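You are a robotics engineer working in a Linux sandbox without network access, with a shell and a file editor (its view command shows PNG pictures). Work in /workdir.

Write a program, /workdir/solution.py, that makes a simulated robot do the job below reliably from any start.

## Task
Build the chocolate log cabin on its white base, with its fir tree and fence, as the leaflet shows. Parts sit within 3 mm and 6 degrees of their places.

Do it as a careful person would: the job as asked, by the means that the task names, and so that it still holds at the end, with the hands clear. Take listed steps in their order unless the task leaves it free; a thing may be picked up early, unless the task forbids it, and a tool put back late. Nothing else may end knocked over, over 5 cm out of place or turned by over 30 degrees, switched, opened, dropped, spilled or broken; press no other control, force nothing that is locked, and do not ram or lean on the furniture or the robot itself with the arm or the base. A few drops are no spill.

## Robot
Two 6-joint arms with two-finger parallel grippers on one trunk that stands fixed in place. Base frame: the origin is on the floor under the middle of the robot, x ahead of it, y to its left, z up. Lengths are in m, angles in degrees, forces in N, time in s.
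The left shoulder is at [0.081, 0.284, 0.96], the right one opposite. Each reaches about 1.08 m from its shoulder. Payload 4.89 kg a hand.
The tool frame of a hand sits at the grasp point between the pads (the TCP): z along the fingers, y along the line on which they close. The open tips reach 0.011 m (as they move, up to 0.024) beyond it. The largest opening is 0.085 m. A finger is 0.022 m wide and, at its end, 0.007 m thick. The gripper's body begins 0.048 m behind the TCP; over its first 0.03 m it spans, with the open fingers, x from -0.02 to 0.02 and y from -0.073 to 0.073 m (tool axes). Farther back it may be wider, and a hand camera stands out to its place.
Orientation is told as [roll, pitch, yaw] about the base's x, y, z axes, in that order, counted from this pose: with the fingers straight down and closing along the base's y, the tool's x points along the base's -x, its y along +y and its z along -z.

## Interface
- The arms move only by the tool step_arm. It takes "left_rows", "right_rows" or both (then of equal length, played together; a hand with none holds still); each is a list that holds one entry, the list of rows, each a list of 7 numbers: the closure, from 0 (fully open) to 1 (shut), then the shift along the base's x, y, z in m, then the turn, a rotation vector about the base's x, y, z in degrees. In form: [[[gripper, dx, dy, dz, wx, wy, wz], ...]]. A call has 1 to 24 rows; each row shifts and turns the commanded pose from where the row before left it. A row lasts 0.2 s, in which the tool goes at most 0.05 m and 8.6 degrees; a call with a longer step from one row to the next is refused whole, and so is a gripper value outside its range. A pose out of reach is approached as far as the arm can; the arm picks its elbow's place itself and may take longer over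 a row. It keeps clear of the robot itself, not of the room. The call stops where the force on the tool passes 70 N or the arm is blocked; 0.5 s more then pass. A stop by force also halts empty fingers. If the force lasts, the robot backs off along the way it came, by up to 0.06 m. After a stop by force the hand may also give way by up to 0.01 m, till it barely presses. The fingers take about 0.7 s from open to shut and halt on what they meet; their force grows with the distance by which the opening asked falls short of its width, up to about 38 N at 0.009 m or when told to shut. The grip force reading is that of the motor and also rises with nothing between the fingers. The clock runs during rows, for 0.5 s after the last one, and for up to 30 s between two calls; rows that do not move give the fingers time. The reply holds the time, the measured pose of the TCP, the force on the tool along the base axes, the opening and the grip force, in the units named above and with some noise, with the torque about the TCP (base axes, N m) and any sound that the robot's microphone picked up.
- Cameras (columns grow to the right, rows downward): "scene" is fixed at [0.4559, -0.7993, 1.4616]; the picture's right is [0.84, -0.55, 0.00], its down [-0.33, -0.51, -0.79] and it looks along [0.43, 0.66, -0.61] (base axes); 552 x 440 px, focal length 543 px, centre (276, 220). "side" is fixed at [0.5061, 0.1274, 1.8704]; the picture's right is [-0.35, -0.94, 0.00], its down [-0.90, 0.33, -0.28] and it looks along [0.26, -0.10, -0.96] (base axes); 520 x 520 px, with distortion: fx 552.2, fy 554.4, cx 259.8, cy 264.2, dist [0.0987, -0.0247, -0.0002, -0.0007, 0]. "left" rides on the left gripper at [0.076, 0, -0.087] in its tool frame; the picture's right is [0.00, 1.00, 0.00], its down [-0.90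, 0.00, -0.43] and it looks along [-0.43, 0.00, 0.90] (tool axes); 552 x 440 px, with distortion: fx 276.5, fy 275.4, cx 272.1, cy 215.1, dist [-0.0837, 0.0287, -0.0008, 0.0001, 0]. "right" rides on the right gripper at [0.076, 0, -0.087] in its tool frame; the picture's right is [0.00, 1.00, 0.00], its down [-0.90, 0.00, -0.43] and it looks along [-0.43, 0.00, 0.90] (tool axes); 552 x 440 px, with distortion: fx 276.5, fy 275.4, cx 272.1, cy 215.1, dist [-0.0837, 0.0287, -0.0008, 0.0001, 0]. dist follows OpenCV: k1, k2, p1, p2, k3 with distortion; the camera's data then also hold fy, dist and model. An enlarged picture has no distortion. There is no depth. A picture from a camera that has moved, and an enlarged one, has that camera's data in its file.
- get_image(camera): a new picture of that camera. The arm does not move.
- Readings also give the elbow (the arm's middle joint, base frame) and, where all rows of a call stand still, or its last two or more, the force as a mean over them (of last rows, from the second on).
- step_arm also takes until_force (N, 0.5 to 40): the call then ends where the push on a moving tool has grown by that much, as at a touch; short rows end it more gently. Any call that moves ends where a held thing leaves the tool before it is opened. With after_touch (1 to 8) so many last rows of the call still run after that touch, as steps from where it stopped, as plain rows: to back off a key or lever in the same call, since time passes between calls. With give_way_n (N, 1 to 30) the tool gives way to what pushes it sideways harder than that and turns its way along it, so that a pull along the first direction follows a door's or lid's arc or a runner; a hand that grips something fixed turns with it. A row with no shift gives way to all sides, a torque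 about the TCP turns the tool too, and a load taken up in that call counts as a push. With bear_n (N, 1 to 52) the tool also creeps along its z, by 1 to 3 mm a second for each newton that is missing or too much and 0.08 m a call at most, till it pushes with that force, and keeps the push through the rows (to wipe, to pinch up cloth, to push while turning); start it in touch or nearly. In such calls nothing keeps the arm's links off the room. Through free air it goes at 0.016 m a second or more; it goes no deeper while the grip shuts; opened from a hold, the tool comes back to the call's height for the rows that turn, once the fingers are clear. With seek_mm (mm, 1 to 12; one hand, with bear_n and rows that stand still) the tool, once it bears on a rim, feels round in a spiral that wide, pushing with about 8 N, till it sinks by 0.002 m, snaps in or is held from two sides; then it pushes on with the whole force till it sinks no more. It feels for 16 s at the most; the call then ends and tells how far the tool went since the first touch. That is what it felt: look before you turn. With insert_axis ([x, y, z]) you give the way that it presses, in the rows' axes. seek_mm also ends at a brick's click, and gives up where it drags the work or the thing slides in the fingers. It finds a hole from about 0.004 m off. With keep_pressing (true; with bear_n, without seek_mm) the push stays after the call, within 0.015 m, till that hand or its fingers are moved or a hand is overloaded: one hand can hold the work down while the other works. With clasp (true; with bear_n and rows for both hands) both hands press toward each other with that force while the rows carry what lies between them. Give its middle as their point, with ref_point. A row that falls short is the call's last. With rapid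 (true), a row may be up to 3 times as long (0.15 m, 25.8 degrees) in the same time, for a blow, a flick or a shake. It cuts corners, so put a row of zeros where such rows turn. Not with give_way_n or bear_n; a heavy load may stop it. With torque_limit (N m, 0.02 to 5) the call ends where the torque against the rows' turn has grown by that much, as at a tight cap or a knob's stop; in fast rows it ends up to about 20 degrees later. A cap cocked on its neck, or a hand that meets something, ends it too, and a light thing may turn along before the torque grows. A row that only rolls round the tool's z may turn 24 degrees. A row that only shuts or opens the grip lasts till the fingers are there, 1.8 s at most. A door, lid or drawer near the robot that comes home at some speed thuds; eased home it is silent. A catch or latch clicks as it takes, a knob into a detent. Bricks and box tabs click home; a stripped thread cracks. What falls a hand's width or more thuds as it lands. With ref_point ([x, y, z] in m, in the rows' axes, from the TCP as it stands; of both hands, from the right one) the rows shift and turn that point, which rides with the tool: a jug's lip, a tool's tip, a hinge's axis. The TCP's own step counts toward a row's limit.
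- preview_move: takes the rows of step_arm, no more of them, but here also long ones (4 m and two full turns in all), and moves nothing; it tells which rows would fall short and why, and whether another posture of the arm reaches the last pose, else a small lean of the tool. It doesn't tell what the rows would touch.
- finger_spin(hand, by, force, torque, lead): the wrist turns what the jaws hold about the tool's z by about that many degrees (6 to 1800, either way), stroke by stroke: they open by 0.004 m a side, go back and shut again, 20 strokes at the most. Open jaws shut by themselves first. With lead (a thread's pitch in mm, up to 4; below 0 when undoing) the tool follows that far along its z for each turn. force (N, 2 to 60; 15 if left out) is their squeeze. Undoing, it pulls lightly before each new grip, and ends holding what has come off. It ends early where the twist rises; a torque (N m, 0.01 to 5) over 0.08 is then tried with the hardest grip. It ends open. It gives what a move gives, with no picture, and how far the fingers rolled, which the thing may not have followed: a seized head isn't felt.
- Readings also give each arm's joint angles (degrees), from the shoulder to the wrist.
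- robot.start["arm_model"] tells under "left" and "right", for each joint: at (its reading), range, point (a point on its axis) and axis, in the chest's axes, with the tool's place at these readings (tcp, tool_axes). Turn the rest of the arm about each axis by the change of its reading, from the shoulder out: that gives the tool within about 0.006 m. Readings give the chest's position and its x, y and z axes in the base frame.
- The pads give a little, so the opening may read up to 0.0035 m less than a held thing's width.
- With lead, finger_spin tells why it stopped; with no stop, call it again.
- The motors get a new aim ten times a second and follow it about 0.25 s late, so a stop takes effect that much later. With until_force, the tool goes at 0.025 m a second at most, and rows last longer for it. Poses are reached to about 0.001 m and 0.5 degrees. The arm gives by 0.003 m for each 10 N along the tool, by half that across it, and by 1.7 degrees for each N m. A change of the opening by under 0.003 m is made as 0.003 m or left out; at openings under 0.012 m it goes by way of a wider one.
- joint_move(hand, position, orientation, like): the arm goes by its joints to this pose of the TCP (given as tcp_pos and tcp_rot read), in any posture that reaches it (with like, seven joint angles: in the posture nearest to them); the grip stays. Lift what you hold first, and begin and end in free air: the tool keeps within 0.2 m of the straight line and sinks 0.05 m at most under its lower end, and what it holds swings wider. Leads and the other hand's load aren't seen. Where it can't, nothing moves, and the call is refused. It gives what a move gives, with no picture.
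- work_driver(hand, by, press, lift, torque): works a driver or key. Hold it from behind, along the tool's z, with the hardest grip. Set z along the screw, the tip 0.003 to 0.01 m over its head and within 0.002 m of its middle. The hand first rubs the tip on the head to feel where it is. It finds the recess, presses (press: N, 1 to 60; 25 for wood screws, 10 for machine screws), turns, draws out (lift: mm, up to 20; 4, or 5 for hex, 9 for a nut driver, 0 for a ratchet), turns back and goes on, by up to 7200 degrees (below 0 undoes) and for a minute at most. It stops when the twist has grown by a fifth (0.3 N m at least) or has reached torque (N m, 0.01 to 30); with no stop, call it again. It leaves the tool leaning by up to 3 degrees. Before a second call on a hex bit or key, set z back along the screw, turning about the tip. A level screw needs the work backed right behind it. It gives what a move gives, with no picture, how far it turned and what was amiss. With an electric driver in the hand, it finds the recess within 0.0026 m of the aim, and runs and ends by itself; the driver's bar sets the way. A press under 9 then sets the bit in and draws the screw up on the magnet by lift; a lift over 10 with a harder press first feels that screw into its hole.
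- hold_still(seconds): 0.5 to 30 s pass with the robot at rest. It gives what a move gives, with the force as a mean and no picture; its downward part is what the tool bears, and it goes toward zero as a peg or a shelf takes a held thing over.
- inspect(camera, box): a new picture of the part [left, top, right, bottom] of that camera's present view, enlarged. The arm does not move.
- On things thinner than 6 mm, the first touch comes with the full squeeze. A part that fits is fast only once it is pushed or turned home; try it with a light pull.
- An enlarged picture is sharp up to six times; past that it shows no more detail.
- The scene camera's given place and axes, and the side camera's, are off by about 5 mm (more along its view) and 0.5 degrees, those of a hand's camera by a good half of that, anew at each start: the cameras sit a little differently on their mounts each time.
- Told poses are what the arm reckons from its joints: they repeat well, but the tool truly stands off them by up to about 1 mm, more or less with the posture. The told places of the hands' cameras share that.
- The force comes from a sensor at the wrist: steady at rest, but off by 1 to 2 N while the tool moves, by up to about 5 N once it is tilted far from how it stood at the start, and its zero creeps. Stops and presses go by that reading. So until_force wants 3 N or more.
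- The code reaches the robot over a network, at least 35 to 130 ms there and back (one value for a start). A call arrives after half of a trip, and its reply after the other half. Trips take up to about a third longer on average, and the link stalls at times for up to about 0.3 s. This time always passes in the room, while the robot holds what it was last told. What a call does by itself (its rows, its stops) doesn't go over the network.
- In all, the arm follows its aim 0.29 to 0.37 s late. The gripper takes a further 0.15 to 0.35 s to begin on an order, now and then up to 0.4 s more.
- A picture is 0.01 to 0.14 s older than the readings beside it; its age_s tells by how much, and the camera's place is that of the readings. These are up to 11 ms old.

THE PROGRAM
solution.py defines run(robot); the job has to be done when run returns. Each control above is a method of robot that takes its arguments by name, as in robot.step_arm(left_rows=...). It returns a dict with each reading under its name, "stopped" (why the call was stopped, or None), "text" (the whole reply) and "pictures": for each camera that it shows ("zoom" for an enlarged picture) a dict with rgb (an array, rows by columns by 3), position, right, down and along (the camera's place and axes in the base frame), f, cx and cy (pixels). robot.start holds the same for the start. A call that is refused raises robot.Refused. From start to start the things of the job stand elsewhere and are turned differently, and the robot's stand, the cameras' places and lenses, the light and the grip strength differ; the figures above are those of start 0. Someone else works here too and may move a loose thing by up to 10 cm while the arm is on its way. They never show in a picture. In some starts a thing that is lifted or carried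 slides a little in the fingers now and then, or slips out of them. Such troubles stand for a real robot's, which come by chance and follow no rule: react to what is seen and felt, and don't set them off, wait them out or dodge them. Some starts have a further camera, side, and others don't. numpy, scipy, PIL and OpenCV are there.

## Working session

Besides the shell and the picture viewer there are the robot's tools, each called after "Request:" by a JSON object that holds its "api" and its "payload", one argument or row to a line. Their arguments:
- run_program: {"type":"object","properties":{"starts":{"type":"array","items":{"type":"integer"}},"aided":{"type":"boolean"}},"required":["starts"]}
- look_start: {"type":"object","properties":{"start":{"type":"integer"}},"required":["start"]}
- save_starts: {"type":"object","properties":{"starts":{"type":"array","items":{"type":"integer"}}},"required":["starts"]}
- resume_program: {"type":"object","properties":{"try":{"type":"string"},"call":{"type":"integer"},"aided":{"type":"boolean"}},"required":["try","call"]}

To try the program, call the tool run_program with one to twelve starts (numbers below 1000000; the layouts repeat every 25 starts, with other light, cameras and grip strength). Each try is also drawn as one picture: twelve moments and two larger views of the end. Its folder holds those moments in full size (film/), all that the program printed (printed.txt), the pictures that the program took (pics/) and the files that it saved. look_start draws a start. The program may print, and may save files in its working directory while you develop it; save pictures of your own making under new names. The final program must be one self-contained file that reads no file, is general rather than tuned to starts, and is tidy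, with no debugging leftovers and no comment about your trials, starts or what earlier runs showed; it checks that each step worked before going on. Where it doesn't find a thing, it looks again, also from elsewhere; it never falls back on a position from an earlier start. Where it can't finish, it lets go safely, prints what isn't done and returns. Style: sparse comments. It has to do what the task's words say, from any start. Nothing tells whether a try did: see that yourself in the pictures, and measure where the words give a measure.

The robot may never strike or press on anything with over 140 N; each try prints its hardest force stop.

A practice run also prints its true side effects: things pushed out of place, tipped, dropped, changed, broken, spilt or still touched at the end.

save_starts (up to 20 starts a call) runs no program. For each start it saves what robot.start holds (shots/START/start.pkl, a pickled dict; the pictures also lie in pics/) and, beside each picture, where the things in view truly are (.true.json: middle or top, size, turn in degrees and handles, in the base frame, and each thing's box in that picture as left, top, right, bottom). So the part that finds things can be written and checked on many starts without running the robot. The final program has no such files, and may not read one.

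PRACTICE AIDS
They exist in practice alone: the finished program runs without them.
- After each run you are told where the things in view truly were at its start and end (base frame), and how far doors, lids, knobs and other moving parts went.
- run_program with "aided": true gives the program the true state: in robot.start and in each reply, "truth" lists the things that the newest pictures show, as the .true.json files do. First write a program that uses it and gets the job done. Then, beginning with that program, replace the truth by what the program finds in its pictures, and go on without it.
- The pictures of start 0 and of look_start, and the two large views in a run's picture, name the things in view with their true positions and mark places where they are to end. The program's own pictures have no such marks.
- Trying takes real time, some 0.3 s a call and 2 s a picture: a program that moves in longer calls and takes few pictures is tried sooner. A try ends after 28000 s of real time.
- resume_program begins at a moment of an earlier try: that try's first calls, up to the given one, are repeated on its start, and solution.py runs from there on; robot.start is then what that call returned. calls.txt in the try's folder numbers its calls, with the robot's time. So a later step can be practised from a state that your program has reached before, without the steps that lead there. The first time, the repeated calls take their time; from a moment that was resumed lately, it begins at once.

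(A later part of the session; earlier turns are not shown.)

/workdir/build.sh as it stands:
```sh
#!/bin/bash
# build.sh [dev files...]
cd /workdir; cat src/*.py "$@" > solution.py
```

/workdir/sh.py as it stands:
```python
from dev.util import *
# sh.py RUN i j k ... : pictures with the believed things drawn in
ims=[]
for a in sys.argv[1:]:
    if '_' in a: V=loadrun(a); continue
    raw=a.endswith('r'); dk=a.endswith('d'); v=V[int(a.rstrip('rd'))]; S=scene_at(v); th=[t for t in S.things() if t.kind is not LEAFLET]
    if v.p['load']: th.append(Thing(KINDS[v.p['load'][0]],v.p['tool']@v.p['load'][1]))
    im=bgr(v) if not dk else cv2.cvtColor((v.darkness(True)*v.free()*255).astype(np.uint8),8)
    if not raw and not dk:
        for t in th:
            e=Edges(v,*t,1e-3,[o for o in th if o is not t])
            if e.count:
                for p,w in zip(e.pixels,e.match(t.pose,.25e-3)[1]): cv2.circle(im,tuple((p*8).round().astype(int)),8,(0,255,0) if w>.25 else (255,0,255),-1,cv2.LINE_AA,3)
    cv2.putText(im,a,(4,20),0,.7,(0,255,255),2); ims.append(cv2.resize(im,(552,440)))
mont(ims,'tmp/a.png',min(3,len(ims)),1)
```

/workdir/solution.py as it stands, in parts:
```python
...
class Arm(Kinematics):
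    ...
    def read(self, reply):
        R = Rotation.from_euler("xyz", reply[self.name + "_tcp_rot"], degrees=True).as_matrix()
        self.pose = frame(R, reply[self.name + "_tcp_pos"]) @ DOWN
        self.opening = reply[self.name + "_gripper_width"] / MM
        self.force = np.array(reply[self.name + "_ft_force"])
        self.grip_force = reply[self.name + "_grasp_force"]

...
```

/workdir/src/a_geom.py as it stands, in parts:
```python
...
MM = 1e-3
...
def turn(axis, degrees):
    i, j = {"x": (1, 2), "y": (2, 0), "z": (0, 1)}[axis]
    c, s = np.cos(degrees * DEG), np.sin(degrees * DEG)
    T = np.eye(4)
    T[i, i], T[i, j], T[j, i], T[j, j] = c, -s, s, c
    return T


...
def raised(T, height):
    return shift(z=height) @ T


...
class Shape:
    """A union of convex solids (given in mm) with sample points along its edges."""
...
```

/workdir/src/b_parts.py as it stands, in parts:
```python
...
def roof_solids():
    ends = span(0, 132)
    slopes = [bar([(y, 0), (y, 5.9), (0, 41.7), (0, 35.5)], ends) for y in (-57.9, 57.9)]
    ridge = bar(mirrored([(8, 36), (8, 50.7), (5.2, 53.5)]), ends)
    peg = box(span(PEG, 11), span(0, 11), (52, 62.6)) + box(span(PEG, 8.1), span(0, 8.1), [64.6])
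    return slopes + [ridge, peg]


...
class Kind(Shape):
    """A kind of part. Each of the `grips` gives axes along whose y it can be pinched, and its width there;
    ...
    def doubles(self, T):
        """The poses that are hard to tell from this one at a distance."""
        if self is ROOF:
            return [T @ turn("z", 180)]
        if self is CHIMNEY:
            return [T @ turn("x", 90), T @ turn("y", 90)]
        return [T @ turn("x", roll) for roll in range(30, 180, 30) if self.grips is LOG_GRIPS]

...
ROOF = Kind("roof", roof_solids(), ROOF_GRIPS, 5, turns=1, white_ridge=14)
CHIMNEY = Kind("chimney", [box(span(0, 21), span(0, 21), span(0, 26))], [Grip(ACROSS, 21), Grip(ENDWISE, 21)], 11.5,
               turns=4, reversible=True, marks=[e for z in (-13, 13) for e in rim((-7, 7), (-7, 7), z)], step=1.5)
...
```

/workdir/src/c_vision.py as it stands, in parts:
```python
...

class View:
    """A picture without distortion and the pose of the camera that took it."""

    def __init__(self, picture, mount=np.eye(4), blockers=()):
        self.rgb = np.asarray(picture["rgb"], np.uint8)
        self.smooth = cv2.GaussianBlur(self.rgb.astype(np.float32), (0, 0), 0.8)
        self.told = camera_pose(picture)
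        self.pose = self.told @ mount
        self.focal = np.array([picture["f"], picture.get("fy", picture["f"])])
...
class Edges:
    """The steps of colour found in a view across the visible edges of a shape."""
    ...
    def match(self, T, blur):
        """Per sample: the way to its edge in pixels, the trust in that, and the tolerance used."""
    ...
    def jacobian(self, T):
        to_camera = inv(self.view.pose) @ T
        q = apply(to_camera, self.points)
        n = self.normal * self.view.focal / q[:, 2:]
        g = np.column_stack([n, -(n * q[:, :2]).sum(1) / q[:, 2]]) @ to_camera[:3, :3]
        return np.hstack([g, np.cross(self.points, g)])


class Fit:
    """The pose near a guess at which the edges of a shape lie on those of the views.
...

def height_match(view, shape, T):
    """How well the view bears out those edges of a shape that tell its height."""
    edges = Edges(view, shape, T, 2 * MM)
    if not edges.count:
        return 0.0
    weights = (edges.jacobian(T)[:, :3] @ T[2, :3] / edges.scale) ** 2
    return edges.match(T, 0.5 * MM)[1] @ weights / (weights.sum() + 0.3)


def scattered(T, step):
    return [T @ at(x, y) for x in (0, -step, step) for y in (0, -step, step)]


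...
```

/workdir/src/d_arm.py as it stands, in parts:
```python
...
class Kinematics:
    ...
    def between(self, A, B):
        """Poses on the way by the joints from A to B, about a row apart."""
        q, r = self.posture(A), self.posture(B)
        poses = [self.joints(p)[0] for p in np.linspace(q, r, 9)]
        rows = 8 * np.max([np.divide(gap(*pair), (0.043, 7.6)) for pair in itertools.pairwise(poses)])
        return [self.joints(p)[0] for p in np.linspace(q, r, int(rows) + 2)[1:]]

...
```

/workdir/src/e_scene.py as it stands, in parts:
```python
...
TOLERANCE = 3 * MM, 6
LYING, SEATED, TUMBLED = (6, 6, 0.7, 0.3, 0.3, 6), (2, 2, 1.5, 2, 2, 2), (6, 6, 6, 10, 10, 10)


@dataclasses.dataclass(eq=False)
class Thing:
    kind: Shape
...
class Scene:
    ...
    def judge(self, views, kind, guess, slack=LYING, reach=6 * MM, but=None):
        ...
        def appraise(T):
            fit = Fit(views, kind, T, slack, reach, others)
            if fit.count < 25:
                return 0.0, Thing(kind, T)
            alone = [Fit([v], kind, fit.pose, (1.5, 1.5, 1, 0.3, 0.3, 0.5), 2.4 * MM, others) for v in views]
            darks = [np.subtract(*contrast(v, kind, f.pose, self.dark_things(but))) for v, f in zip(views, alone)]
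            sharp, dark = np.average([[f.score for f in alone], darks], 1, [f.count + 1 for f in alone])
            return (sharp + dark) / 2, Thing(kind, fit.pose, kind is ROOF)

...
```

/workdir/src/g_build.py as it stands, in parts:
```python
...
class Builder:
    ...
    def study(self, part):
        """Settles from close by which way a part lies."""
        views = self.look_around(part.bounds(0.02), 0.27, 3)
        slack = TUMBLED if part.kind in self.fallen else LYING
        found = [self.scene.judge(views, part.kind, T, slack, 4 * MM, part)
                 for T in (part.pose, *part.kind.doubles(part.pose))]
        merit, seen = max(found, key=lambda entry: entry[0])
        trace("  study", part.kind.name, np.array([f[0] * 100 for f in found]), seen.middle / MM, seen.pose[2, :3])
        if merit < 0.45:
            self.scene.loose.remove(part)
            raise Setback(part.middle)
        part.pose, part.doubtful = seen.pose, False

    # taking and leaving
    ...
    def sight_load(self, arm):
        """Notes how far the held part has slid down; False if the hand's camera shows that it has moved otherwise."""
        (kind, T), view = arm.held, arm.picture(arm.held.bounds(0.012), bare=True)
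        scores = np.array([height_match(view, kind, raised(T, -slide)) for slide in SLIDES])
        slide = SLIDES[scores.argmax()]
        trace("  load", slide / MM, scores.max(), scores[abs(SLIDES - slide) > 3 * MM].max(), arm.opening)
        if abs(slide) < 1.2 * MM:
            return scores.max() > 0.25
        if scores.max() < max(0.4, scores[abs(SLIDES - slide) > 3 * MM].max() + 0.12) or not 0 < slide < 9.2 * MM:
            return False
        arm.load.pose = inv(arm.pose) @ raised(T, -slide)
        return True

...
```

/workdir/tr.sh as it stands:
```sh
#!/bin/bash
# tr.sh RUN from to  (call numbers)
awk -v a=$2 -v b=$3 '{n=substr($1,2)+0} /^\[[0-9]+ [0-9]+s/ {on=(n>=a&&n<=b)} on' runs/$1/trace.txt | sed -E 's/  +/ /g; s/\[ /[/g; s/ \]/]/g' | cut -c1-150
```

```bash
cd /workdir && cat > tmp/e9.py <<'EOF'
from dev.ed import *
between("def height_match(","def scattered(",'''def edge_match(view, shape, T, way):
    """How well the view bears out those edges of a shape that tell its place along a way (in its own axes)."""
    edges = Edges(view, shape, T, 2 * MM)
    if not edges.count:
        return 0.0
    weights = (edges.jacobian(T)[:, :3] @ way / edges.scale) ** 2
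    return edges.match(T, 0.5 * MM)[1] @ weights / (weights.sum() + 0.3)


def by_its_peg(views, T):
    """The roof's pose, turned so that its peg is at the end where the views show it."""
    poses = [Fit([view], ROOF, T, ONE_VIEW, 2.4 * MM).pose for view in views]
    return T @ max((turn("z", 0), turn("z", 180)),
                   key=lambda S: sum(edge_match(view, ROOF_PEG, P @ S, (1, 0, 0)) for view, P in zip(views, poses)))


''')
sub("height_match(view, kind, raised(T, -slide))","edge_match(view, kind, raised(T, -slide), T[2, :3])")
sub('''        if self is ROOF:
            return [T @ turn("z", 180)]
''','')
sub('''CHIMNEY = Kind(''','''ROOF_PEG = Shape(roof_solids()[-1:], step=1)
CHIMNEY = Kind(''')
sub('''LYING, SEATED, TUMBLED = (6, 6, 0.7, 0.3, 0.3, 6), (2, 2, 1.5, 2, 2, 2), (6, 6, 6, 10, 10, 10)
''','')
sub('''class View:''','''LYING, SEATED, TUMBLED = (6, 6, 0.7, 0.3, 0.3, 6), (2, 2, 1.5, 2, 2, 2), (6, 6, 6, 10, 10, 10)
ONE_VIEW = 1.5, 1.5, 1, 0.3, 0.3, 0.5


class View:''')
sub("fit.pose, (1.5, 1.5, 1, 0.3, 0.3, 0.5), 2.4","fit.pose, ONE_VIEW, 2.4")
sub('''        part.pose, part.doubtful = seen.pose, False
''','''        part.pose = by_its_peg(views, seen.pose) if part.kind is ROOF else seen.pose
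        part.doubtful = False
''')
EOF
python tmp/e9.py; ./tr.sh 018_start1 505 560; python sh.py 018_start1 -- -7 -5 -4 -3 -2 -1 2>/dev/null || python sh.py 018_start1 -7 -5 -4 -3 -2 -1
```

```text
[505 795s p151] touch [-0.59 0.25 6.63 0.18 0.27 0.2] [-0.6 0.8 -0.5]
[509 798s p153] fixture 0.54 462 [-0.13 0.12 -0.12 -0.03 0.01 0.04]
[509 798s p153] sits 16 [0.61 0.61 0.98 0.06] 1 102 [0.39 0.15 0.07 -0.02 -0.33 0.69]
[509 798s p153] MOVE fence right 7.94 0 0.0 [862.85 -337.59 763.2] to [909.21 -138.4 758.08] [0. 0. 1.] 0.0 5.7
[512 806s p154] refit 0.73 [-1.06 -0.99 1.87 0.16 0.16 -0.02]
[513 809s p154] down [-0.23 0.09 0.79 -0.04 0.01 0.07] [-0.6 0.2 0.]
[514 809s p155] refit 0.67 [0.12 0.2 -0.12 0.01 -0.02 0.11]
[516 812s p155] shut 0.3 19.4 [-0.4 0.4 0.1] [-0.35 0. 0.57 -0. -0.01 0.]
[519 818s p156] load 0.0 0.48 0.36 6.0
[520 818s p157] fixture 0.77 168 [0.83 0.24 0.16 0. 0. 0.02]
[524 823s p157] above [-0.78 -0.26 8.9 -0. -0.01 -0.04] [0. 0.5 0.]
[525 824s p157] touch [-0.47 -0.31 6.7 -0. -0.01 -0.04] [-1.9 0.6 1.9]
[527 825s p158] load 0.0 0.45 0.36 6.0
[528 825s p159] fixture 0.79 168 [-0.32 0.05 0.06 0. 0. -0.]
[530 828s p159] above [0.19 -0.01 9.14 -0. -0.01 -0.04] [-0.2 0.5 -0.4]
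[531 830s p159] touch [0.12 -0.24 -0.16 0. -0.01 0.46] [-0.1 0.4 0.]
[535 833s p161] fixture 0.76 363 [0.73 0.05 -0. 0.01 -0.01 -0.02]
[535 833s p161] sits 17 [0.53 0.54 0.94 0.17] 1 179 [-0.48 0.54 0.77 0.06 0.11 0.37]
[547 853s p166] fixture 0.49 3185 [-0.8 -0.4 -0.41 0.39 -0.03 0.09]
[547 853s p166] sits 17 [0.36 0.41 0.8 0.38] 4 924 [3.24 1.48 -3.04 1.15 -0.45 0.06]
[547 853s p166] sits 16 [0.43 0.46 0.95 0.44] 2 344 [0.03 1.54 1.09 0.09 0.08 0.19]
[547 853s p166] sits 15 [0.35 0.38 0.96 0.49] 1 197 [-1.77 0.34 -0.41 -0.44 0.15 -0.11]
[547 853s p166] sits 14 [0.45 0.45 0.94 0.16] 5 855 [0.15 -0.42 0.09 0.21 0.44 -2.]
[547 853s p166] sits 13 [0.37 0.37 0.76 0.31] 5 2204 [0.33 0.58 0.85 0.16 -0.21 -0.06]
[547 853s p166] sits 12 [0.38 0.4 0.93 0.31] 2 211 [-0.84 -1.48 0.88 0.74 -0.25 -0.44]
[549 861s p166] END real 1346 cpu 92
```

View /workdir/tmp/a.png

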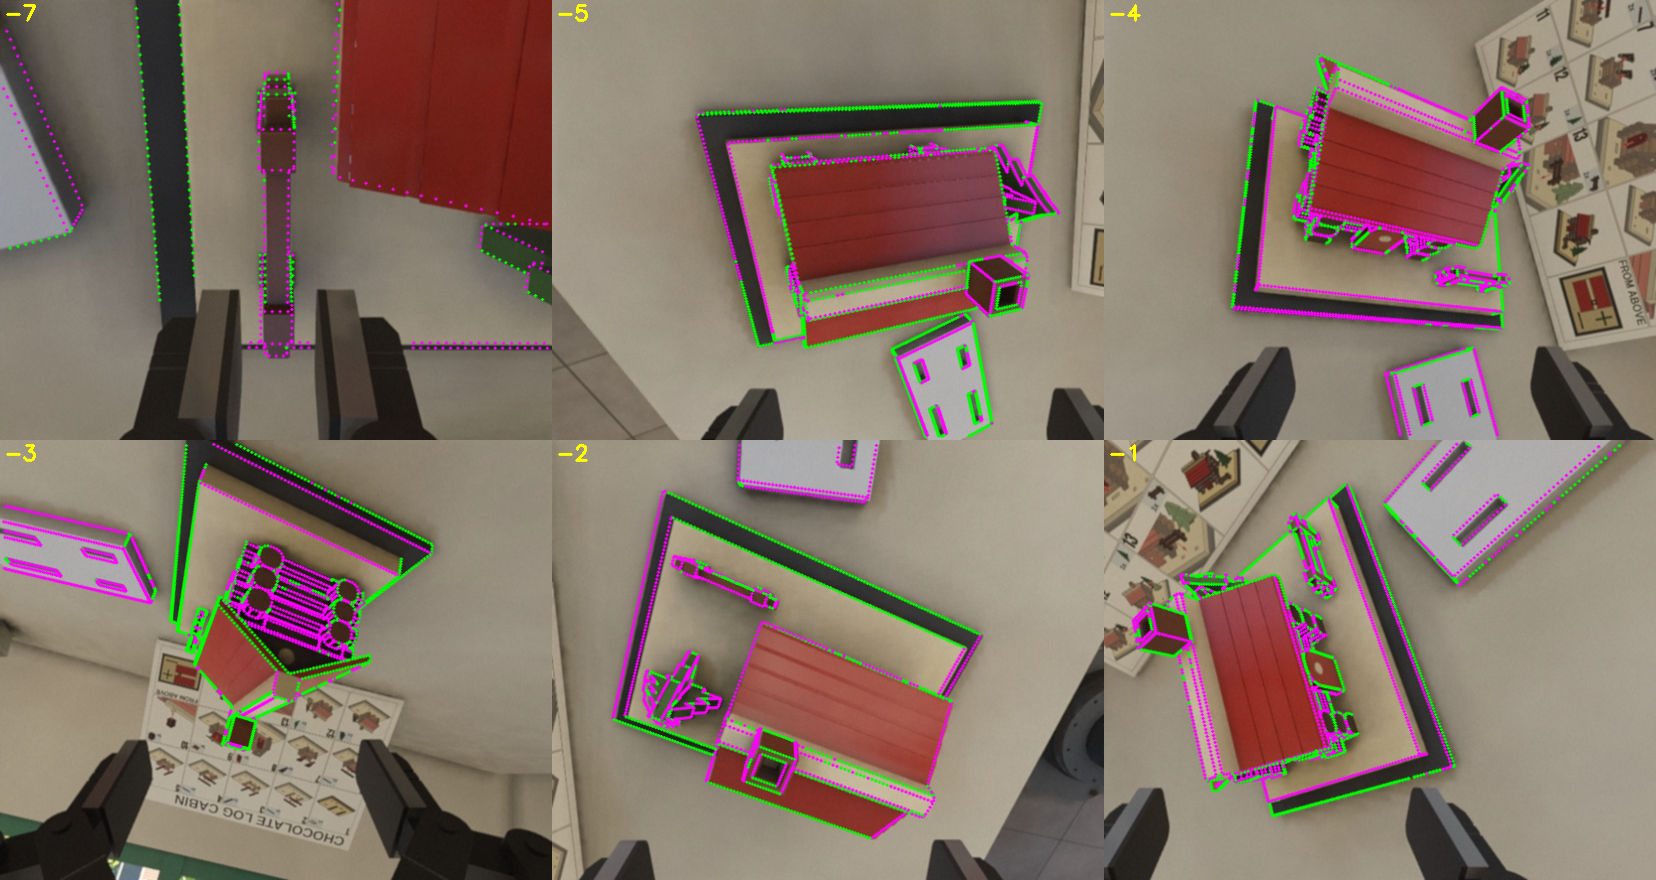

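```bash
cd /workdir && ./build.sh dev/hooks.py && wc -l src/*.py solution.py && python -c "import ast;ast.parse(open('solution.py').read())" && cat dev/hooks.py && cat src/a_geom.py src/b_parts.py
```

```text
   189 src/a_geom.py
   164 src/b_parts.py
   310 src/c_vision.py
   272 src/d_arm.py
   296 src/e_scene.py
   428 src/f_plan.py
   483 src/g_build.py
  2178 solution.py
  4320 total


import pickle, time, traceback
np.set_printoptions(precision=2,suppress=True,linewidth=200)
_LOG=[]; _PICS=[]; _ST={'n':0,'clock':0,'b':None}
def trace(*a):
    _LOG.append(f"[{_ST['n']} {_ST['clock']:.0f}s p{len(_PICS)-1}] "+' '.join(str(np.round(x,2)) if isinstance(x,(float,np.floating,np.ndarray)) else str(x) for x in a))
class _Spy:
    def __init__(s,r): s.r=r; s.start=r.start; s.Refused=r.Refused
    def __getattr__(s,name):
        def call(**k):
            _ST['n']+=1; rep=getattr(s.r,name)(**k); _ST['clock']=rep.get('clock',_ST['clock'])
            if rep.get('stopped') and (not 'until_force' in k or 'held' in rep['stopped']): trace('STOPPED',rep['stopped'])
            for line in rep['text'].split('\n'):
                if 'sound' in line or 'thud' in line or 'short' in line: trace('TEXT',line[:200])
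            if name=='inspect': _ST['pic']=rep['pictures']['zoom']; _ST['truth']=rep.get('truth')
            return rep
        return call
_picture=Arm.picture
def _name(k): return getattr(k,'name',None) or {BASE:'base',RACK:'rack',LEAFLET:'leaflet'}[k]
def _pic(self,points,**k):
    v=_picture(self,points,**k); S=_ST['b'].scene
    _PICS.append(dict(_ST['pic'],rgb=cv2.imencode('.jpg',v.rgb,[1,97,cv2.IMWRITE_JPEG_SAMPLING_FACTOR,0x111111])[1],n=_ST['n'],cam=self.name,tool=self.pose,opening=self.opening,mount=self.mount,truth=_ST['truth'],table=S.table,
        load=self.load and (self.load.kind.name,self.load.pose),things=[(_name(t.kind),t.pose,t in S.built.values()) for t in S.things()]))
    return v
Arm.picture=_pic
_init=Builder.__init__
def _i(self,robot): _ST['b']=self; _init(self,robot)
Builder.__init__=_i
_run=run
def run(robot):
    t=time.time()
    try: _run(_Spy(robot))
    except Exception: trace(traceback.format_exc()); print(traceback.format_exc()[-600:])
    trace('END real',round(time.time()-t),'cpu',round(time.process_time()))
    open('trace.txt','w').write('\n'.join(_LOG)+'\n'); pickle.dump(_PICS,open('pics.pkl','wb'))
"""Builds the chocolate log cabin with its fir tree and fence."""
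import collections
import contextlib
import dataclasses
import functools
import itertools

import cv2
import numpy as np
from scipy import ndimage
from scipy.optimize import least_squares
from scipy.spatial import ConvexHull
from scipy.spatial.transform import Rotation

MM = 1e-3
DEG = np.pi / 180
HANDS = ("left", "right")
UP = np.array([0.0, 0.0, 1.0])
UNITS = np.repeat([MM, DEG], 3)
TABLE = 0.74


# ---------------------------------------------------------------- poses (4 x 4)

def shift(x=0.0, y=0.0, z=0.0):
    T = np.eye(4)
    T[:3, 3] = x, y, z
    return T


def turn(axis, degrees):
    i, j = {"x": (1, 2), "y": (2, 0), "z": (0, 1)}[axis]
    c, s = np.cos(degrees * DEG), np.sin(degrees * DEG)
    T = np.eye(4)
    T[i, i], T[i, j], T[j, i], T[j, j] = c, -s, s, c
    return T


def frame(R, p):
    T = np.eye(4)
    T[:3, :3], T[:3, 3] = R, p
    return T


def inv(T):
    return frame(T[:3, :3].T, -T[:3, :3].T @ T[:3, 3])


def apply(T, points):
    return np.asarray(points) @ T[:3, :3].T + T[:3, 3]


def motion(v):
    return frame(Rotation.from_rotvec(v[3:]).as_matrix(), v[:3])


def twist(T):
    return np.r_[T[:3, 3], Rotation.from_matrix(T[:3, :3]).as_rotvec()]


def gap(A, B):
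    """Distance and angle (degrees) between two poses."""
    v = twist(inv(A) @ B)
    return np.linalg.norm(v[:3]), np.linalg.norm(v[3:]) / DEG


def raised(T, height):
    return shift(z=height) @ T


def swivel(T, point, degrees):
    """The pose turned about the vertical through a point."""
    return shift(*point) @ turn("z", degrees) @ shift(*-point) @ T


def heading(v):
    return np.arctan2(v[1], v[0]) / DEG


def lean(T):
    return np.arccos(np.clip(abs(T[2, 2]), 0, 1)) / DEG


def wrap(degrees, period=360):
    return (degrees + period / 2) % period - period / 2


def unit(v):
    return v / np.maximum(np.linalg.norm(v, axis=-1, keepdims=True), 1e-12)


DOWN = turn("y", 180)


# ---------------------------------------------------------------- shapes

class Shape:
    """A union of convex solids (given in mm) with sample points along its edges."""

    def __init__(self, solids, marks=(), step=2.5):
        self.solids = [np.array(s, float) * MM for s in solids]
        self.corners = np.vstack(self.solids)
        self.low, self.high = self.corners.min(0), self.corners.max(0)
        self.middle = (self.low + self.high) / 2
        self.radius = np.linalg.norm(self.corners - self.middle, axis=1).max()
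        hulls = [ConvexHull(s) for s in self.solids]
        faces = [np.unique(h.equations.round(7), axis=0) for h in hulls]
        most = max(len(f) for f in faces)
        self.planes = np.array([np.resize(f, (most, 4)) for f in faces], np.float32)
        edges = []
        for h in hulls:
            for i, around in enumerate(h.neighbors):
                for k, j in enumerate(around):
                    if i < j and h.equations[i, :3] @ h.equations[j, :3] < 0.97:
                        edges.append(h.points[np.delete(h.simplices[i], k)])
        points, along = self.sample(edges, step * MM)
        keep = self.creased(points, along)
        self.points, self.along = points[keep], along[keep]
        if len(marks):
            points, along = self.sample(np.array(marks) * MM, step * MM)
            self.points, self.along = np.vstack([self.points, points]), np.vstack([self.along, along])
        self.outline = np.vstack([self.corners, self.points])

    @staticmethod
    def sample(edges, step):
        points, along = [], []
        for a, b in edges:
            length = np.linalg.norm(b - a)
            if length > min(step, 2 * MM):
                n = max(1, round(length / step))
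                points += [a + (b - a) * (k + 0.5) / n for k in range(n)]
                along += [(b - a) / length] * n
        return np.array(points), np.array(along)

    def creased(self, points, along):
        """False where an edge is only a seam between two solids."""
        u = unit(np.cross(along, [0.31, 0.57, 0.76]))
        v = np.cross(along, u)
        inside = np.mean([self.distance(points + 0.2 * MM * (np.cos(a) * u + np.sin(a) * v)) < 1e-6
                          for a in np.arange(0, 360, 10) * DEG], axis=0)
        return (abs(inside - 0.5) > 0.04) & (inside < 0.9)

    def distance(self, points):
        """A lower bound of the distance to the shape, negative inside."""
        d = self.planes[..., :3] @ np.asarray(points, np.float32).T + self.planes[..., 3:]
        return d.max(1).min(0)

    def nearest(self, points, limit):
        near = ((points > self.low - limit) & (points < self.high + limit)).all(1)
        return min(limit, self.distance(points[near]).min()) if near.any() else limit

    def hides(self, eye, points, grow=-0.05 * MM):
        normals, offsets = self.planes[..., :3], self.planes[..., 3:] - np.float32(grow)
        here = normals @ points.T.astype(np.float32) + offsets
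        there = normals @ eye[:, None].astype(np.float32) + offsets
        t = here / np.where(here == there, np.float32(1e-12), here - there)
        enter = np.where(here > 0, np.where(there > 0, 2, t), 0).max(1)
        leave = np.where(there > 0, t, 1).min(1)
        return (enter < leave).any(0)


def box(x, y, z):
    return list(itertools.product(x, y, z))


def span(middle, width):
    return middle - width / 2, middle + width / 2


def plate(outline, thickness):
    return [(x, y, z) for x, z in outline for y in span(0, thickness)]


def bar(section, ends):
    return [(x, y, z) for y, z in section for x in ends]


def mirrored(half):
    return list(half) + [(-a, b) for a, b in half]


def loop(points):
    return list(zip(points, points[1:] + points[:1]))


def rim(x, y, z):
    return loop([(x[0], y[0], z), (x[1], y[0], z), (x[1], y[1], z), (x[0], y[1], z)])


# ---------------------------------------------------------------- the kit (mm)

SLAB, SILL, COURSE, SOCKET, TRUNK, RACK_TOP, RACK_FLOOR = 25.0, 29.7, 9.0, 7.0, 13.5, 18.0, 6.0
CABIN, HALF_LONG, HALF_SHORT, PEG = (-32.0, 16.0), 45.0, 32.0, 36.0
LOG_SIDE = [(8.9, 3.1), (7.6, 6.4), (3.5, 8.9)]


def at(x=0.0, y=0.0, z=0.0, yaw=0.0):
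    return shift(x * MM, y * MM, z * MM) @ turn("z", yaw)


def notched(notch, section):
    end = notch + 19.3
    stretches = (-end, -notch - 10), (10 - notch, notch - 10), (notch + 10, end)
    return ([bar(section, ends) for ends in stretches]
            + [box(span(x, 20), span(0, 17.8), span(0, 9)) for x in (-notch, notch)])


def log_solids(notch):
    return notched(notch, mirrored(LOG_SIDE + [(y, -z) for y, z in LOG_SIDE]))


def gable_solids():
    beam = notched(HALF_SHORT, mirrored([(8.5, 4.5)] + [(y, -z) for y, z in LOG_SIDE]))
    return beam + [plate(mirrored([(46.1, 4.5), (46.1, 8.9), (0, 37)]), 11.85)]


def roof_solids():
    ends = span(0, 132)
    slopes = [bar([(y, 0), (y, 5.9), (0, 41.7), (0, 35.5)], ends) for y in (-57.9, 57.9)]
    ridge = bar(mirrored([(8, 36), (8, 50.7), (5.2, 53.5)]), ends)
    peg = box(span(PEG, 11), span(0, 11), (52, 62.6)) + box(span(PEG, 8.1), span(0, 8.1), [64.6])
    return slopes + [ridge, peg]


def tenon(half, foot):
    return [(half - 1.2, foot), (half, foot + 1.2)]


def fence_solids():
    post = mirrored(tenon(4.9, 0) + [(4.9, 37.4)])
    return ([plate([(x + middle, z) for x, z in post], 7.85) for middle in (-24, 24)]
            + [box(span(0, 71.4), span(0, 5.7), z) for z in ((13.8, 20.3), (26.7, 33.3))])


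def tree_solids(slot_on_top):
    tiers = [[(4.5, 0), (30, 0), (15, 22), (4.5, 22)], [(4.5, 22), (24, 22), (10, 42), (4.5, 42)],
             [(4.5, 42), (17, 42), (5.8, 62), (4.5, 59 if slot_on_top else 62)]]
    outlines = [[(side * x, z) for x, z in tier] for tier in tiers for side in (-1, 1)]
    if slot_on_top:
        outlines += [mirrored([(4.5, 0), (4.5, 31)]), mirrored(tenon(15, -TRUNK) + [(15, 0)])]
    else:
        outlines += [mirrored([(4.5, 31), (4.5, 62)]), mirrored([(5.8, 62), (0, 76)])]
    return [plate(outline, 7.85) for outline in outlines]


def sill_solids():
    return [apply(at(CABIN[0] + x, CABIN[1], SILL, 90), np.array(solid) * MM) / MM
            for x in (-HALF_LONG, HALF_LONG) for solid in log_solids(HALF_SHORT)]


def base_shape():
    solids = [box(span(0, 259.7), span(0, 179.6), (0, 8.4)), box(span(0, 232), span(0, 152), (1, SLAB))]
    sockets = (-32, -31, 31.4), (76, 34, 31.4), (42, -52, 11.4), (90, -52, 11.4)
    return Shape(solids + sill_solids(), [e for x, y, n in sockets for e in rim(span(x, n), span(y, 9.4), SLAB)])


def trim_shape():
    """The dark pieces of the base."""
    return Shape([box(span(x, 14), span(0, 180), (0, 8.4)) for x in (-123, 123)]
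                 + [box(span(0, 260), span(y, 14), (0, 8.4)) for y in (-83, 83)] + sill_solids(), step=50)


def rack_shape():
    slots = (0, 0, 33), (95, 0, 61), (10, 51.2, 33), (105, 51.2, 63)
    marks = [e for x, y, n in slots for e in rim(span(x, n), span(y, 10.2), RACK_TOP)]
    return Shape([box((-32.4, 155), (-19, 70), (0, RACK_TOP))], marks)


class Kind(Shape):
    """A kind of part. Each of the `grips` gives axes along whose y it can be pinched, and its width there;
    `entry` is the height over its seat at which it meets its neighbours; from `glide` it slides home by itself."""

    def __init__(self, name, solids, grips, entry, glide=0, turns=2, reversible=False, white_ridge=0, **options):
        super().__init__(solids, **options)
        self.name, self.grips, self.entry, self.glide = name, grips, entry * MM, glide * MM
        self.symmetries = [turn("x", over) @ turn("z", 360 * k / turns)
                           for over in (0, 180)[:1 + reversible] for k in range(turns)]
        cloud = np.array(box(*np.linspace(self.low, self.high, 30).T))
        cloud = cloud[self.distance(cloud) < 0.01 * MM]
        self.centre = cloud.mean(0)
        dark = cloud[(self.distance(cloud) < -MM) & (abs(cloud[:, 1]) >= white_ridge * MM)]
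        dark = np.random.default_rng(0).permutation(dark)[:60]
        self.dark_points = dark[np.argsort(np.linalg.norm(dark - self.centre, axis=1))]
        self.outline = np.vstack([self.outline, [solid.mean(0) for solid in self.solids]])

    def rests(self):
        """The distinct ways to lie steadily on the level z = 0, the upright one first."""
        rests = []
        for plane in sorted(ConvexHull(self.corners).equations, key=lambda plane: plane[2]):
            if any(T[2, :3] @ S[:3, :3] @ plane[:3] < -0.999 for T in rests for S in self.symmetries):
                continue
            T = frame(Rotation.align_vectors([-UP], [plane[:3]])[0].as_matrix(), -plane[3] * UP)
            corners, centre = apply(T, self.corners), apply(T, self.centre)
            foot = ConvexHull(corners[corners[:, 2] < 0.05 * MM, :2])
            if -(foot.equations @ [*centre[:2], 1]).max() > 0.1 * centre[2]:
                rests.append(T)
        return rests

    def period(self, T):
        """The least turn about the vertical that leaves the part looking the same."""
        return 360 / sum(T[2, :3] @ S[:3, :3] @ T[2, :3] > 0.999 for S in self.symmetries)

    def doubles(self, T):
        """The poses that are hard to tell from this one at a distance."""
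        if self is CHIMNEY:
            return [T @ turn("x", 90), T @ turn("y", 90)]
        return [T @ turn("x", roll) for roll in range(30, 180, 30) if self.grips is LOG_GRIPS]

    def miss(self, T, place):
        """Distance and angle from a place, whichever way round the part is."""
        return min((gap(T @ shift(*self.middle), place @ S @ shift(*self.middle)) for S in self.symmetries),
                   key=lambda miss: miss[1])


ACROSS, ENDWISE, UPRIGHT = np.eye(4), turn("z", 90), turn("x", 90)
Grip = collections.namedtuple("Grip", "axes width on_corners", defaults=[False])
LOG_GRIPS = [Grip(turn("x", roll), 18.8 if roll % 90 else 17.8) for roll in (0, 21.5, 58.6, 90, -58.6, -21.5)]
ROOF_GRIPS = [Grip(ACROSS, 16)] + [Grip(at(z=6.3) @ turn("x", roll), 5.2) for roll in (-58.4, 58.4)]
TREE_GRIPS = [Grip(ACROSS, 7.85), Grip(ENDWISE, 48, True), Grip(ENDWISE, 34, True)]
FENCE_GRIPS = [Grip(ACROSS, 5.7), Grip(ENDWISE, 71.4), Grip(at(z=4.85) @ UPRIGHT, 19.5)]

BASE, TRIM, RACK = base_shape(), trim_shape(), rack_shape()
LEAFLET = Shape([plate([(0, 0), (0, 3), (154, 269), (190, 0)], 424)], step=8)
LONG_LOG = Kind("long log", log_solids(HALF_LONG), LOG_GRIPS, 9, reversible=True)
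SHORT_LOG = Kind("short log", log_solids(HALF_SHORT), LOG_GRIPS, 9, reversible=True)
GABLE = Kind("gable", gable_solids(), [Grip(ACROSS, 17.8), Grip(ACROSS, 11.85), Grip(UPRIGHT, 45.9, True)], 9)
DOOR = Kind("door", [plate(mirrored(tenon(15, 0) + [(15, 43.3), (11.9, 50.8), (4.8, 54.9)]), 7.85)],
            [Grip(ENDWISE, 30), Grip(ACROSS, 7.85)], SOCKET, step=1.5)
ROOF = Kind("roof", roof_solids(), ROOF_GRIPS, 5, turns=1, white_ridge=14)
ROOF_PEG = Shape(roof_solids()[-1:], step=1)
CHIMNEY = Kind("chimney", [box(span(0, 21), span(0, 21), span(0, 26))], [Grip(ACROSS, 21), Grip(ENDWISE, 21)], 11.5,
               turns=4, reversible=True, marks=[e for z in (-13, 13) for e in rim((-7, 7), (-7, 7), z)], step=1.5)
LOWER_TREE = Kind("lower tree half", tree_solids(True), TREE_GRIPS + [Grip(ENDWISE, 30)], SOCKET, step=2)
UPPER_TREE = Kind("upper tree half", tree_solids(False), TREE_GRIPS, 62, glide=16, step=2)
FENCE = Kind("fence", fence_solids(), FENCE_GRIPS, SOCKET, step=2)
IN_RACK = {DOOR: at(0, 0, RACK_FLOOR), FENCE: at(95, 0, RACK_FLOOR),
           LOWER_TREE: at(10, 51.2, RACK_FLOOR + TRUNK), UPPER_TREE: at(105, 51.2, RACK_FLOOR)}


def leaflet_steps():
    """Each part in the leaflet's order, with its pose on the base."""
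    steps = []
    for course, kind in enumerate([LONG_LOG, SHORT_LOG] * 2 + [LONG_LOG, GABLE], 1):
        for side in (-1, 1):
            place = at(0, side * HALF_SHORT) if kind is LONG_LOG else at(side * HALF_LONG, yaw=90)
            steps.append((kind, at(*CABIN, SILL + course * COURSE) @ place))
    roof, tree = at(*CABIN, SILL + 6 * COURSE + 0.8), at(76, 34, SLAB - SOCKET + TRUNK)
    return steps + [(DOOR, at(-32, -31, SLAB - SOCKET)), (ROOF, roof), (CHIMNEY, roof @ at(PEG, 0, 66.5)),
                    (LOWER_TREE, tree), (UPPER_TREE, tree @ turn("z", 90)), (FENCE, at(66, -52, SLAB - SOCKET))]


STEPS = leaflet_steps()
```

Request:
{"api": "run_program", "payload": {
  "starts": [24,28,30,33],
  "aided": true
}}

```text
start 24: the program ran to its end; ended at 907 s after 604 calls; force stops 0; side effects: none; picture: runs/019_start24/film.png
truly, at the start (base frame, m): showpiece base middle [0.753, 0.004, 0.76], turned -84.0 degrees; long chocolate log middle [0.641, 0.233, 0.749], turned -96.0 degrees; long chocolate log middle [0.693, 0.257, 0.749], turned -101.0 degrees; short chocolate log middle [0.921, 0.439, 0.749], turned 171.0 degrees; short chocolate log middle [0.728, 0.396, 0.749], turned -102.0 degrees; long chocolate log middle [0.762, 0.252, 0.749], turned -79.0 degrees; long chocolate log middle [0.981, 0.123, 0.749], turned 106.0 degrees; short chocolate log middle [0.775, 0.397, 0.749], turned -89.0 degrees; short chocolate log middle [0.832, 0.342, 0.749], turned -115.0 degrees; long chocolate log middle [0.803, 0.546, 0.749], turned 10.0 degrees; long chocolate log middle [0.904, 0.002, 0.749], turned 96.0 degrees; chocolate gable middle [0.893, 0.305, 0.763], turned -96.0 degrees; chocolate gable middle [1.043,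 0.4, 0.763], turned -164.0 degrees; chocolate roof middle [0.722, -0.28, 0.772], turned 82.0 degrees; chocolate chimney middle [0.987, -0.169, 0.753], turned 6.0 degrees; chocolate door piece middle [0.835, -0.263, 0.773], turned -88.0 degrees
truly, at the end (base frame, m): showpiece base middle [0.753, 0.004, 0.76], turned -84.0 degrees; long chocolate log middle [0.734, 0.034, 0.797], turned 96.0 degrees; long chocolate log middle [0.798, 0.041, 0.797], turned -84.0 degrees; short chocolate log middle [0.77, -0.007, 0.806], turned -174.0 degrees; short chocolate log middle [0.761, 0.082, 0.806], turned -174.0 degrees; long chocolate log middle [0.734, 0.034, 0.779], turned -84.0 degrees; long chocolate log middle [0.798, 0.041, 0.815], turned 96.0 degrees; short chocolate log middle [0.761, 0.082, 0.788], turned -173.0 degrees; short chocolate log middle [0.77, -0.007, 0.788], turned -173.0 degrees; long chocolate log middle [0.798, 0.041, 0.779], turned -84.0 degrees; long chocolate log middle [0.734, 0.034, 0.815], turned 96.0 degrees; chocolate gable middle [0.761, 0.082, 0.838], turned -174.0 degrees; chocolate gable middle [0.77, -0.007, 0.838], turned -174.0 degrees; chocolate roof middle [0.765, 0.038, 0.857], turned -84.0 degrees; chocolate chimney middle [0.769, 0.001, 0.892], turned 6.0 degrees; chocolate door piece middle [0.719, 0.033, 0.786], turned -84.0 degrees

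start 28: the program ran to its end; ended at 824 s after 503 calls; force stops 0; side effects: none; picture: runs/019_start28/film.png
truly, at the start (base frame, m): showpiece base middle [0.837, -0.055, 0.76], turned -103.0 degrees; long chocolate log middle [0.685, 0.235, 0.749], turned -86.0 degrees; long chocolate log middle [0.95, 0.432, 0.749], turned -169.0 degrees; short chocolate log middle [0.721, 0.441, 0.749], turned -77.0 degrees; short chocolate log middle [0.63, 0.329, 0.749], turned 80.0 degrees; long chocolate log middle [1.003, 0.04, 0.749], turned 99.0 degrees; long chocolate log middle [0.826, 0.193, 0.749], turned -86.0 degrees; short chocolate log middle [0.766, 0.314, 0.749], turned -115.0 degrees; short chocolate log middle [0.833, 0.371, 0.749], turned -79.0 degrees; long chocolate log middle [0.67, 0.035, 0.749], turned 106.0 degrees; long chocolate log middle [0.935, 0.211, 0.749], turned 30.0 degrees; chocolate gable middle [0.892, 0.336, 0.763], turned -95.0 degrees; chocolate gable middle [0.983, 0.368, 0.763], turned -12.0 degrees; chocolate roof middle [0.716, -0.329, 0.772], turned 77.0 degrees; chocolate chimney middle [1.036, -0.268, 0.753], turned -137.0 degrees; chocolate door piece middle [0.902, -0.286, 0.773], turned -108.0 degrees
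truly, at the end (base frame, m): showpiece base middle [0.837, -0.055, 0.76], turned -103.0 degrees; long chocolate log middle [0.829, -0.019, 0.779], turned 77.0 degrees; long chocolate log middle [0.891, -0.034, 0.797], turned 77.0 degrees; short chocolate log middle [0.871, 0.017, 0.806], turned 167.0 degrees; short chocolate log middle [0.87, 0.017, 0.788], turned -14.0 degrees; long chocolate log middle [0.892, -0.034, 0.815], turned -103.0 degrees; long chocolate log middle [0.829, -0.019, 0.797], turned -103.0 degrees; short chocolate log middle [0.849, -0.071, 0.788], turned 166.0 degrees; short chocolate log middle [0.85, -0.071, 0.806], turned -13.0 degrees; long chocolate log middle [0.891, -0.034, 0.779], turned -103.0 degrees; long chocolate log middle [0.829, -0.02, 0.815], turned -103.0 degrees; chocolate gable middle [0.85, -0.071, 0.838], turned -13.0 degrees; chocolate gable middle [0.87, 0.018, 0.838], turned -13.0 degrees; chocolate roof middle [0.86, -0.027, 0.857], turned -103.0 degrees; chocolate chimney middle [0.852, -0.062, 0.891], turned -103.0 degrees; chocolate door piece middle [0.814, -0.017, 0.786], turned -103.0 degrees

start 30: the program ran to its end; ended at 759 s after 490 calls; force stops 0; side effects: none; picture: runs/019_start30/film.png
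truly, at the start (base frame, m): showpiece base middle [0.829, -0.024, 0.76], turned -95.0 degrees; long chocolate log middle [0.673, 0.099, 0.749], turned 104.0 degrees; long chocolate log middle [0.727, 0.28, 0.749], turned -97.0 degrees; short chocolate log middle [0.672, 0.383, 0.749], turned 94.0 degrees; short chocolate log middle [0.658, 0.234, 0.749], turned -67.0 degrees; long chocolate log middle [0.782, 0.227, 0.749], turned -84.0 degrees; long chocolate log middle [0.904, 0.214, 0.749], turned -72.0 degrees; short chocolate log middle [0.822, 0.378, 0.749], turned -77.0 degrees; short chocolate log middle [0.683, 0.466, 0.749], turned 173.0 degrees; long chocolate log middle [1.031, 0.28, 0.749], turned 23.0 degrees; long chocolate log middle [0.948, 0.421, 0.749], turned 87.0 degrees; chocolate gable middle [0.882, 0.371, 0.763], turned 94.0 degrees; chocolate gable middle [0.986, 0.098, 0.763], turned -90.0 degrees; chocolate roof middle [0.732, -0.285, 0.772], turned 170.0 degrees; chocolate chimney middle [0.752, -0.454, 0.753], turned -175.0 degrees; chocolate door piece middle [0.932, -0.223, 0.773], turned -102.0 degrees
truly, at the end (base frame, m): showpiece base middle [0.829, -0.024, 0.76], turned -95.0 degrees; long chocolate log middle [0.88, 0.003, 0.779], turned 84.0 degrees; long chocolate log middle [0.816, 0.009, 0.797], turned -95.0 degrees; short chocolate log middle [0.852, 0.051, 0.806], turned -5.0 degrees; short chocolate log middle [0.852, 0.051, 0.788], turned -5.0 degrees; long chocolate log middle [0.816, 0.009, 0.779], turned -95.0 degrees; long chocolate log middle [0.88, 0.004, 0.797], turned -95.0 degrees; short chocolate log middle [0.844, -0.039, 0.788], turned -5.0 degrees; short chocolate log middle [0.843, -0.039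, 0.806], turned 174.0 degrees; long chocolate log middle [0.88, 0.004, 0.815], turned -95.0 degrees; long chocolate log middle [0.816, 0.01, 0.815], turned -96.0 degrees; chocolate gable middle [0.851, 0.052, 0.838], turned -5.0 degrees; chocolate gable middle [0.843, -0.039, 0.838], turned -5.0 degrees; chocolate roof middle [0.847, 0.006, 0.857], turned -95.0 degrees; chocolate chimney middle [0.844, -0.03, 0.891], turned 175.0 degrees; chocolate door piece middle [0.801, 0.01, 0.786], turned -94.0 degrees

start 33: the program ran to its end; ended at 842 s after 518 calls; force stops 0; side effects: none; picture: runs/019_start33/film.png
truly, at the start (base frame, m): showpiece base middle [0.871, -0.094, 0.76], turned -95.0 degrees; long chocolate log middle [0.654, 0.143, 0.749], turned -90.0 degrees; long chocolate log middle [0.667, -0.013, 0.749], turned -61.0 degrees; short chocolate log middle [0.645, 0.279, 0.749], turned -121.0 degrees; short chocolate log middle [0.716, 0.291, 0.749], turned -96.0 degrees; long chocolate log middle [0.859, 0.426, 0.749], turned 107.0 degrees; long chocolate log middle [0.837, 0.139, 0.749], turned -84.0 degrees; short chocolate log middle [0.768, 0.249, 0.749], turned -75.0 degrees; short chocolate log middle [0.977, 0.139, 0.749], turned 34.0 degrees; long chocolate log middle [0.89, 0.132, 0.749], turned -92.0 degrees; long chocolate log middle [0.734, 0.072, 0.749], turned 88.0 degrees; chocolate gable middle [0.901, 0.247, 0.763], turned 2.0 degrees; chocolate gable middle [1.029, 0.324, 0.763], turned 80.0 degrees; chocolate roof middle [0.7, -0.337, 0.772], turned -82.0 degrees; chocolate chimney middle [0.701, -0.484, 0.753], turned -7.0 degrees; chocolate door piece middle [0.885, -0.285, 0.773], turned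 -113.0 degrees
truly, at the end (base frame, m): showpiece base middle [0.871, -0.094, 0.76], turned -95.0 degrees; long chocolate log middle [0.858, -0.061, 0.797], turned -95.0 degrees; long chocolate log middle [0.858, -0.06, 0.779], turned -95.0 degrees; short chocolate log middle [0.893, -0.018, 0.788], turned 175.0 degrees; short chocolate log middle [0.886, -0.108, 0.788], turned 175.0 degrees; long chocolate log middle [0.858, -0.061, 0.815], turned 85.0 degrees; long chocolate log middle [0.921, -0.067, 0.797], turned -95.0 degrees; short chocolate log middle [0.894, -0.019, 0.806], turned -5.0 degrees; short chocolate log middle [0.886, -0.109, 0.806], turned -5.0 degrees; long chocolate log middle [0.922, -0.066, 0.815], turned -95.0 degrees; long chocolate log middle [0.921, -0.066, 0.779], turned -95.0 degrees; chocolate gable middle [0.894, -0.019, 0.838], turned -5.0 degrees; chocolate gable middle [0.886, -0.109, 0.838], turned -5.0 degrees; chocolate roof middle [0.89, -0.064, 0.857], turned -95.0 degrees; chocolate chimney middle [0.887, -0.1, 0.891], turned 85.0 degrees; chocolate door piece middle [0.843, -0.059, 0.786], turned -94.0 degrees
```

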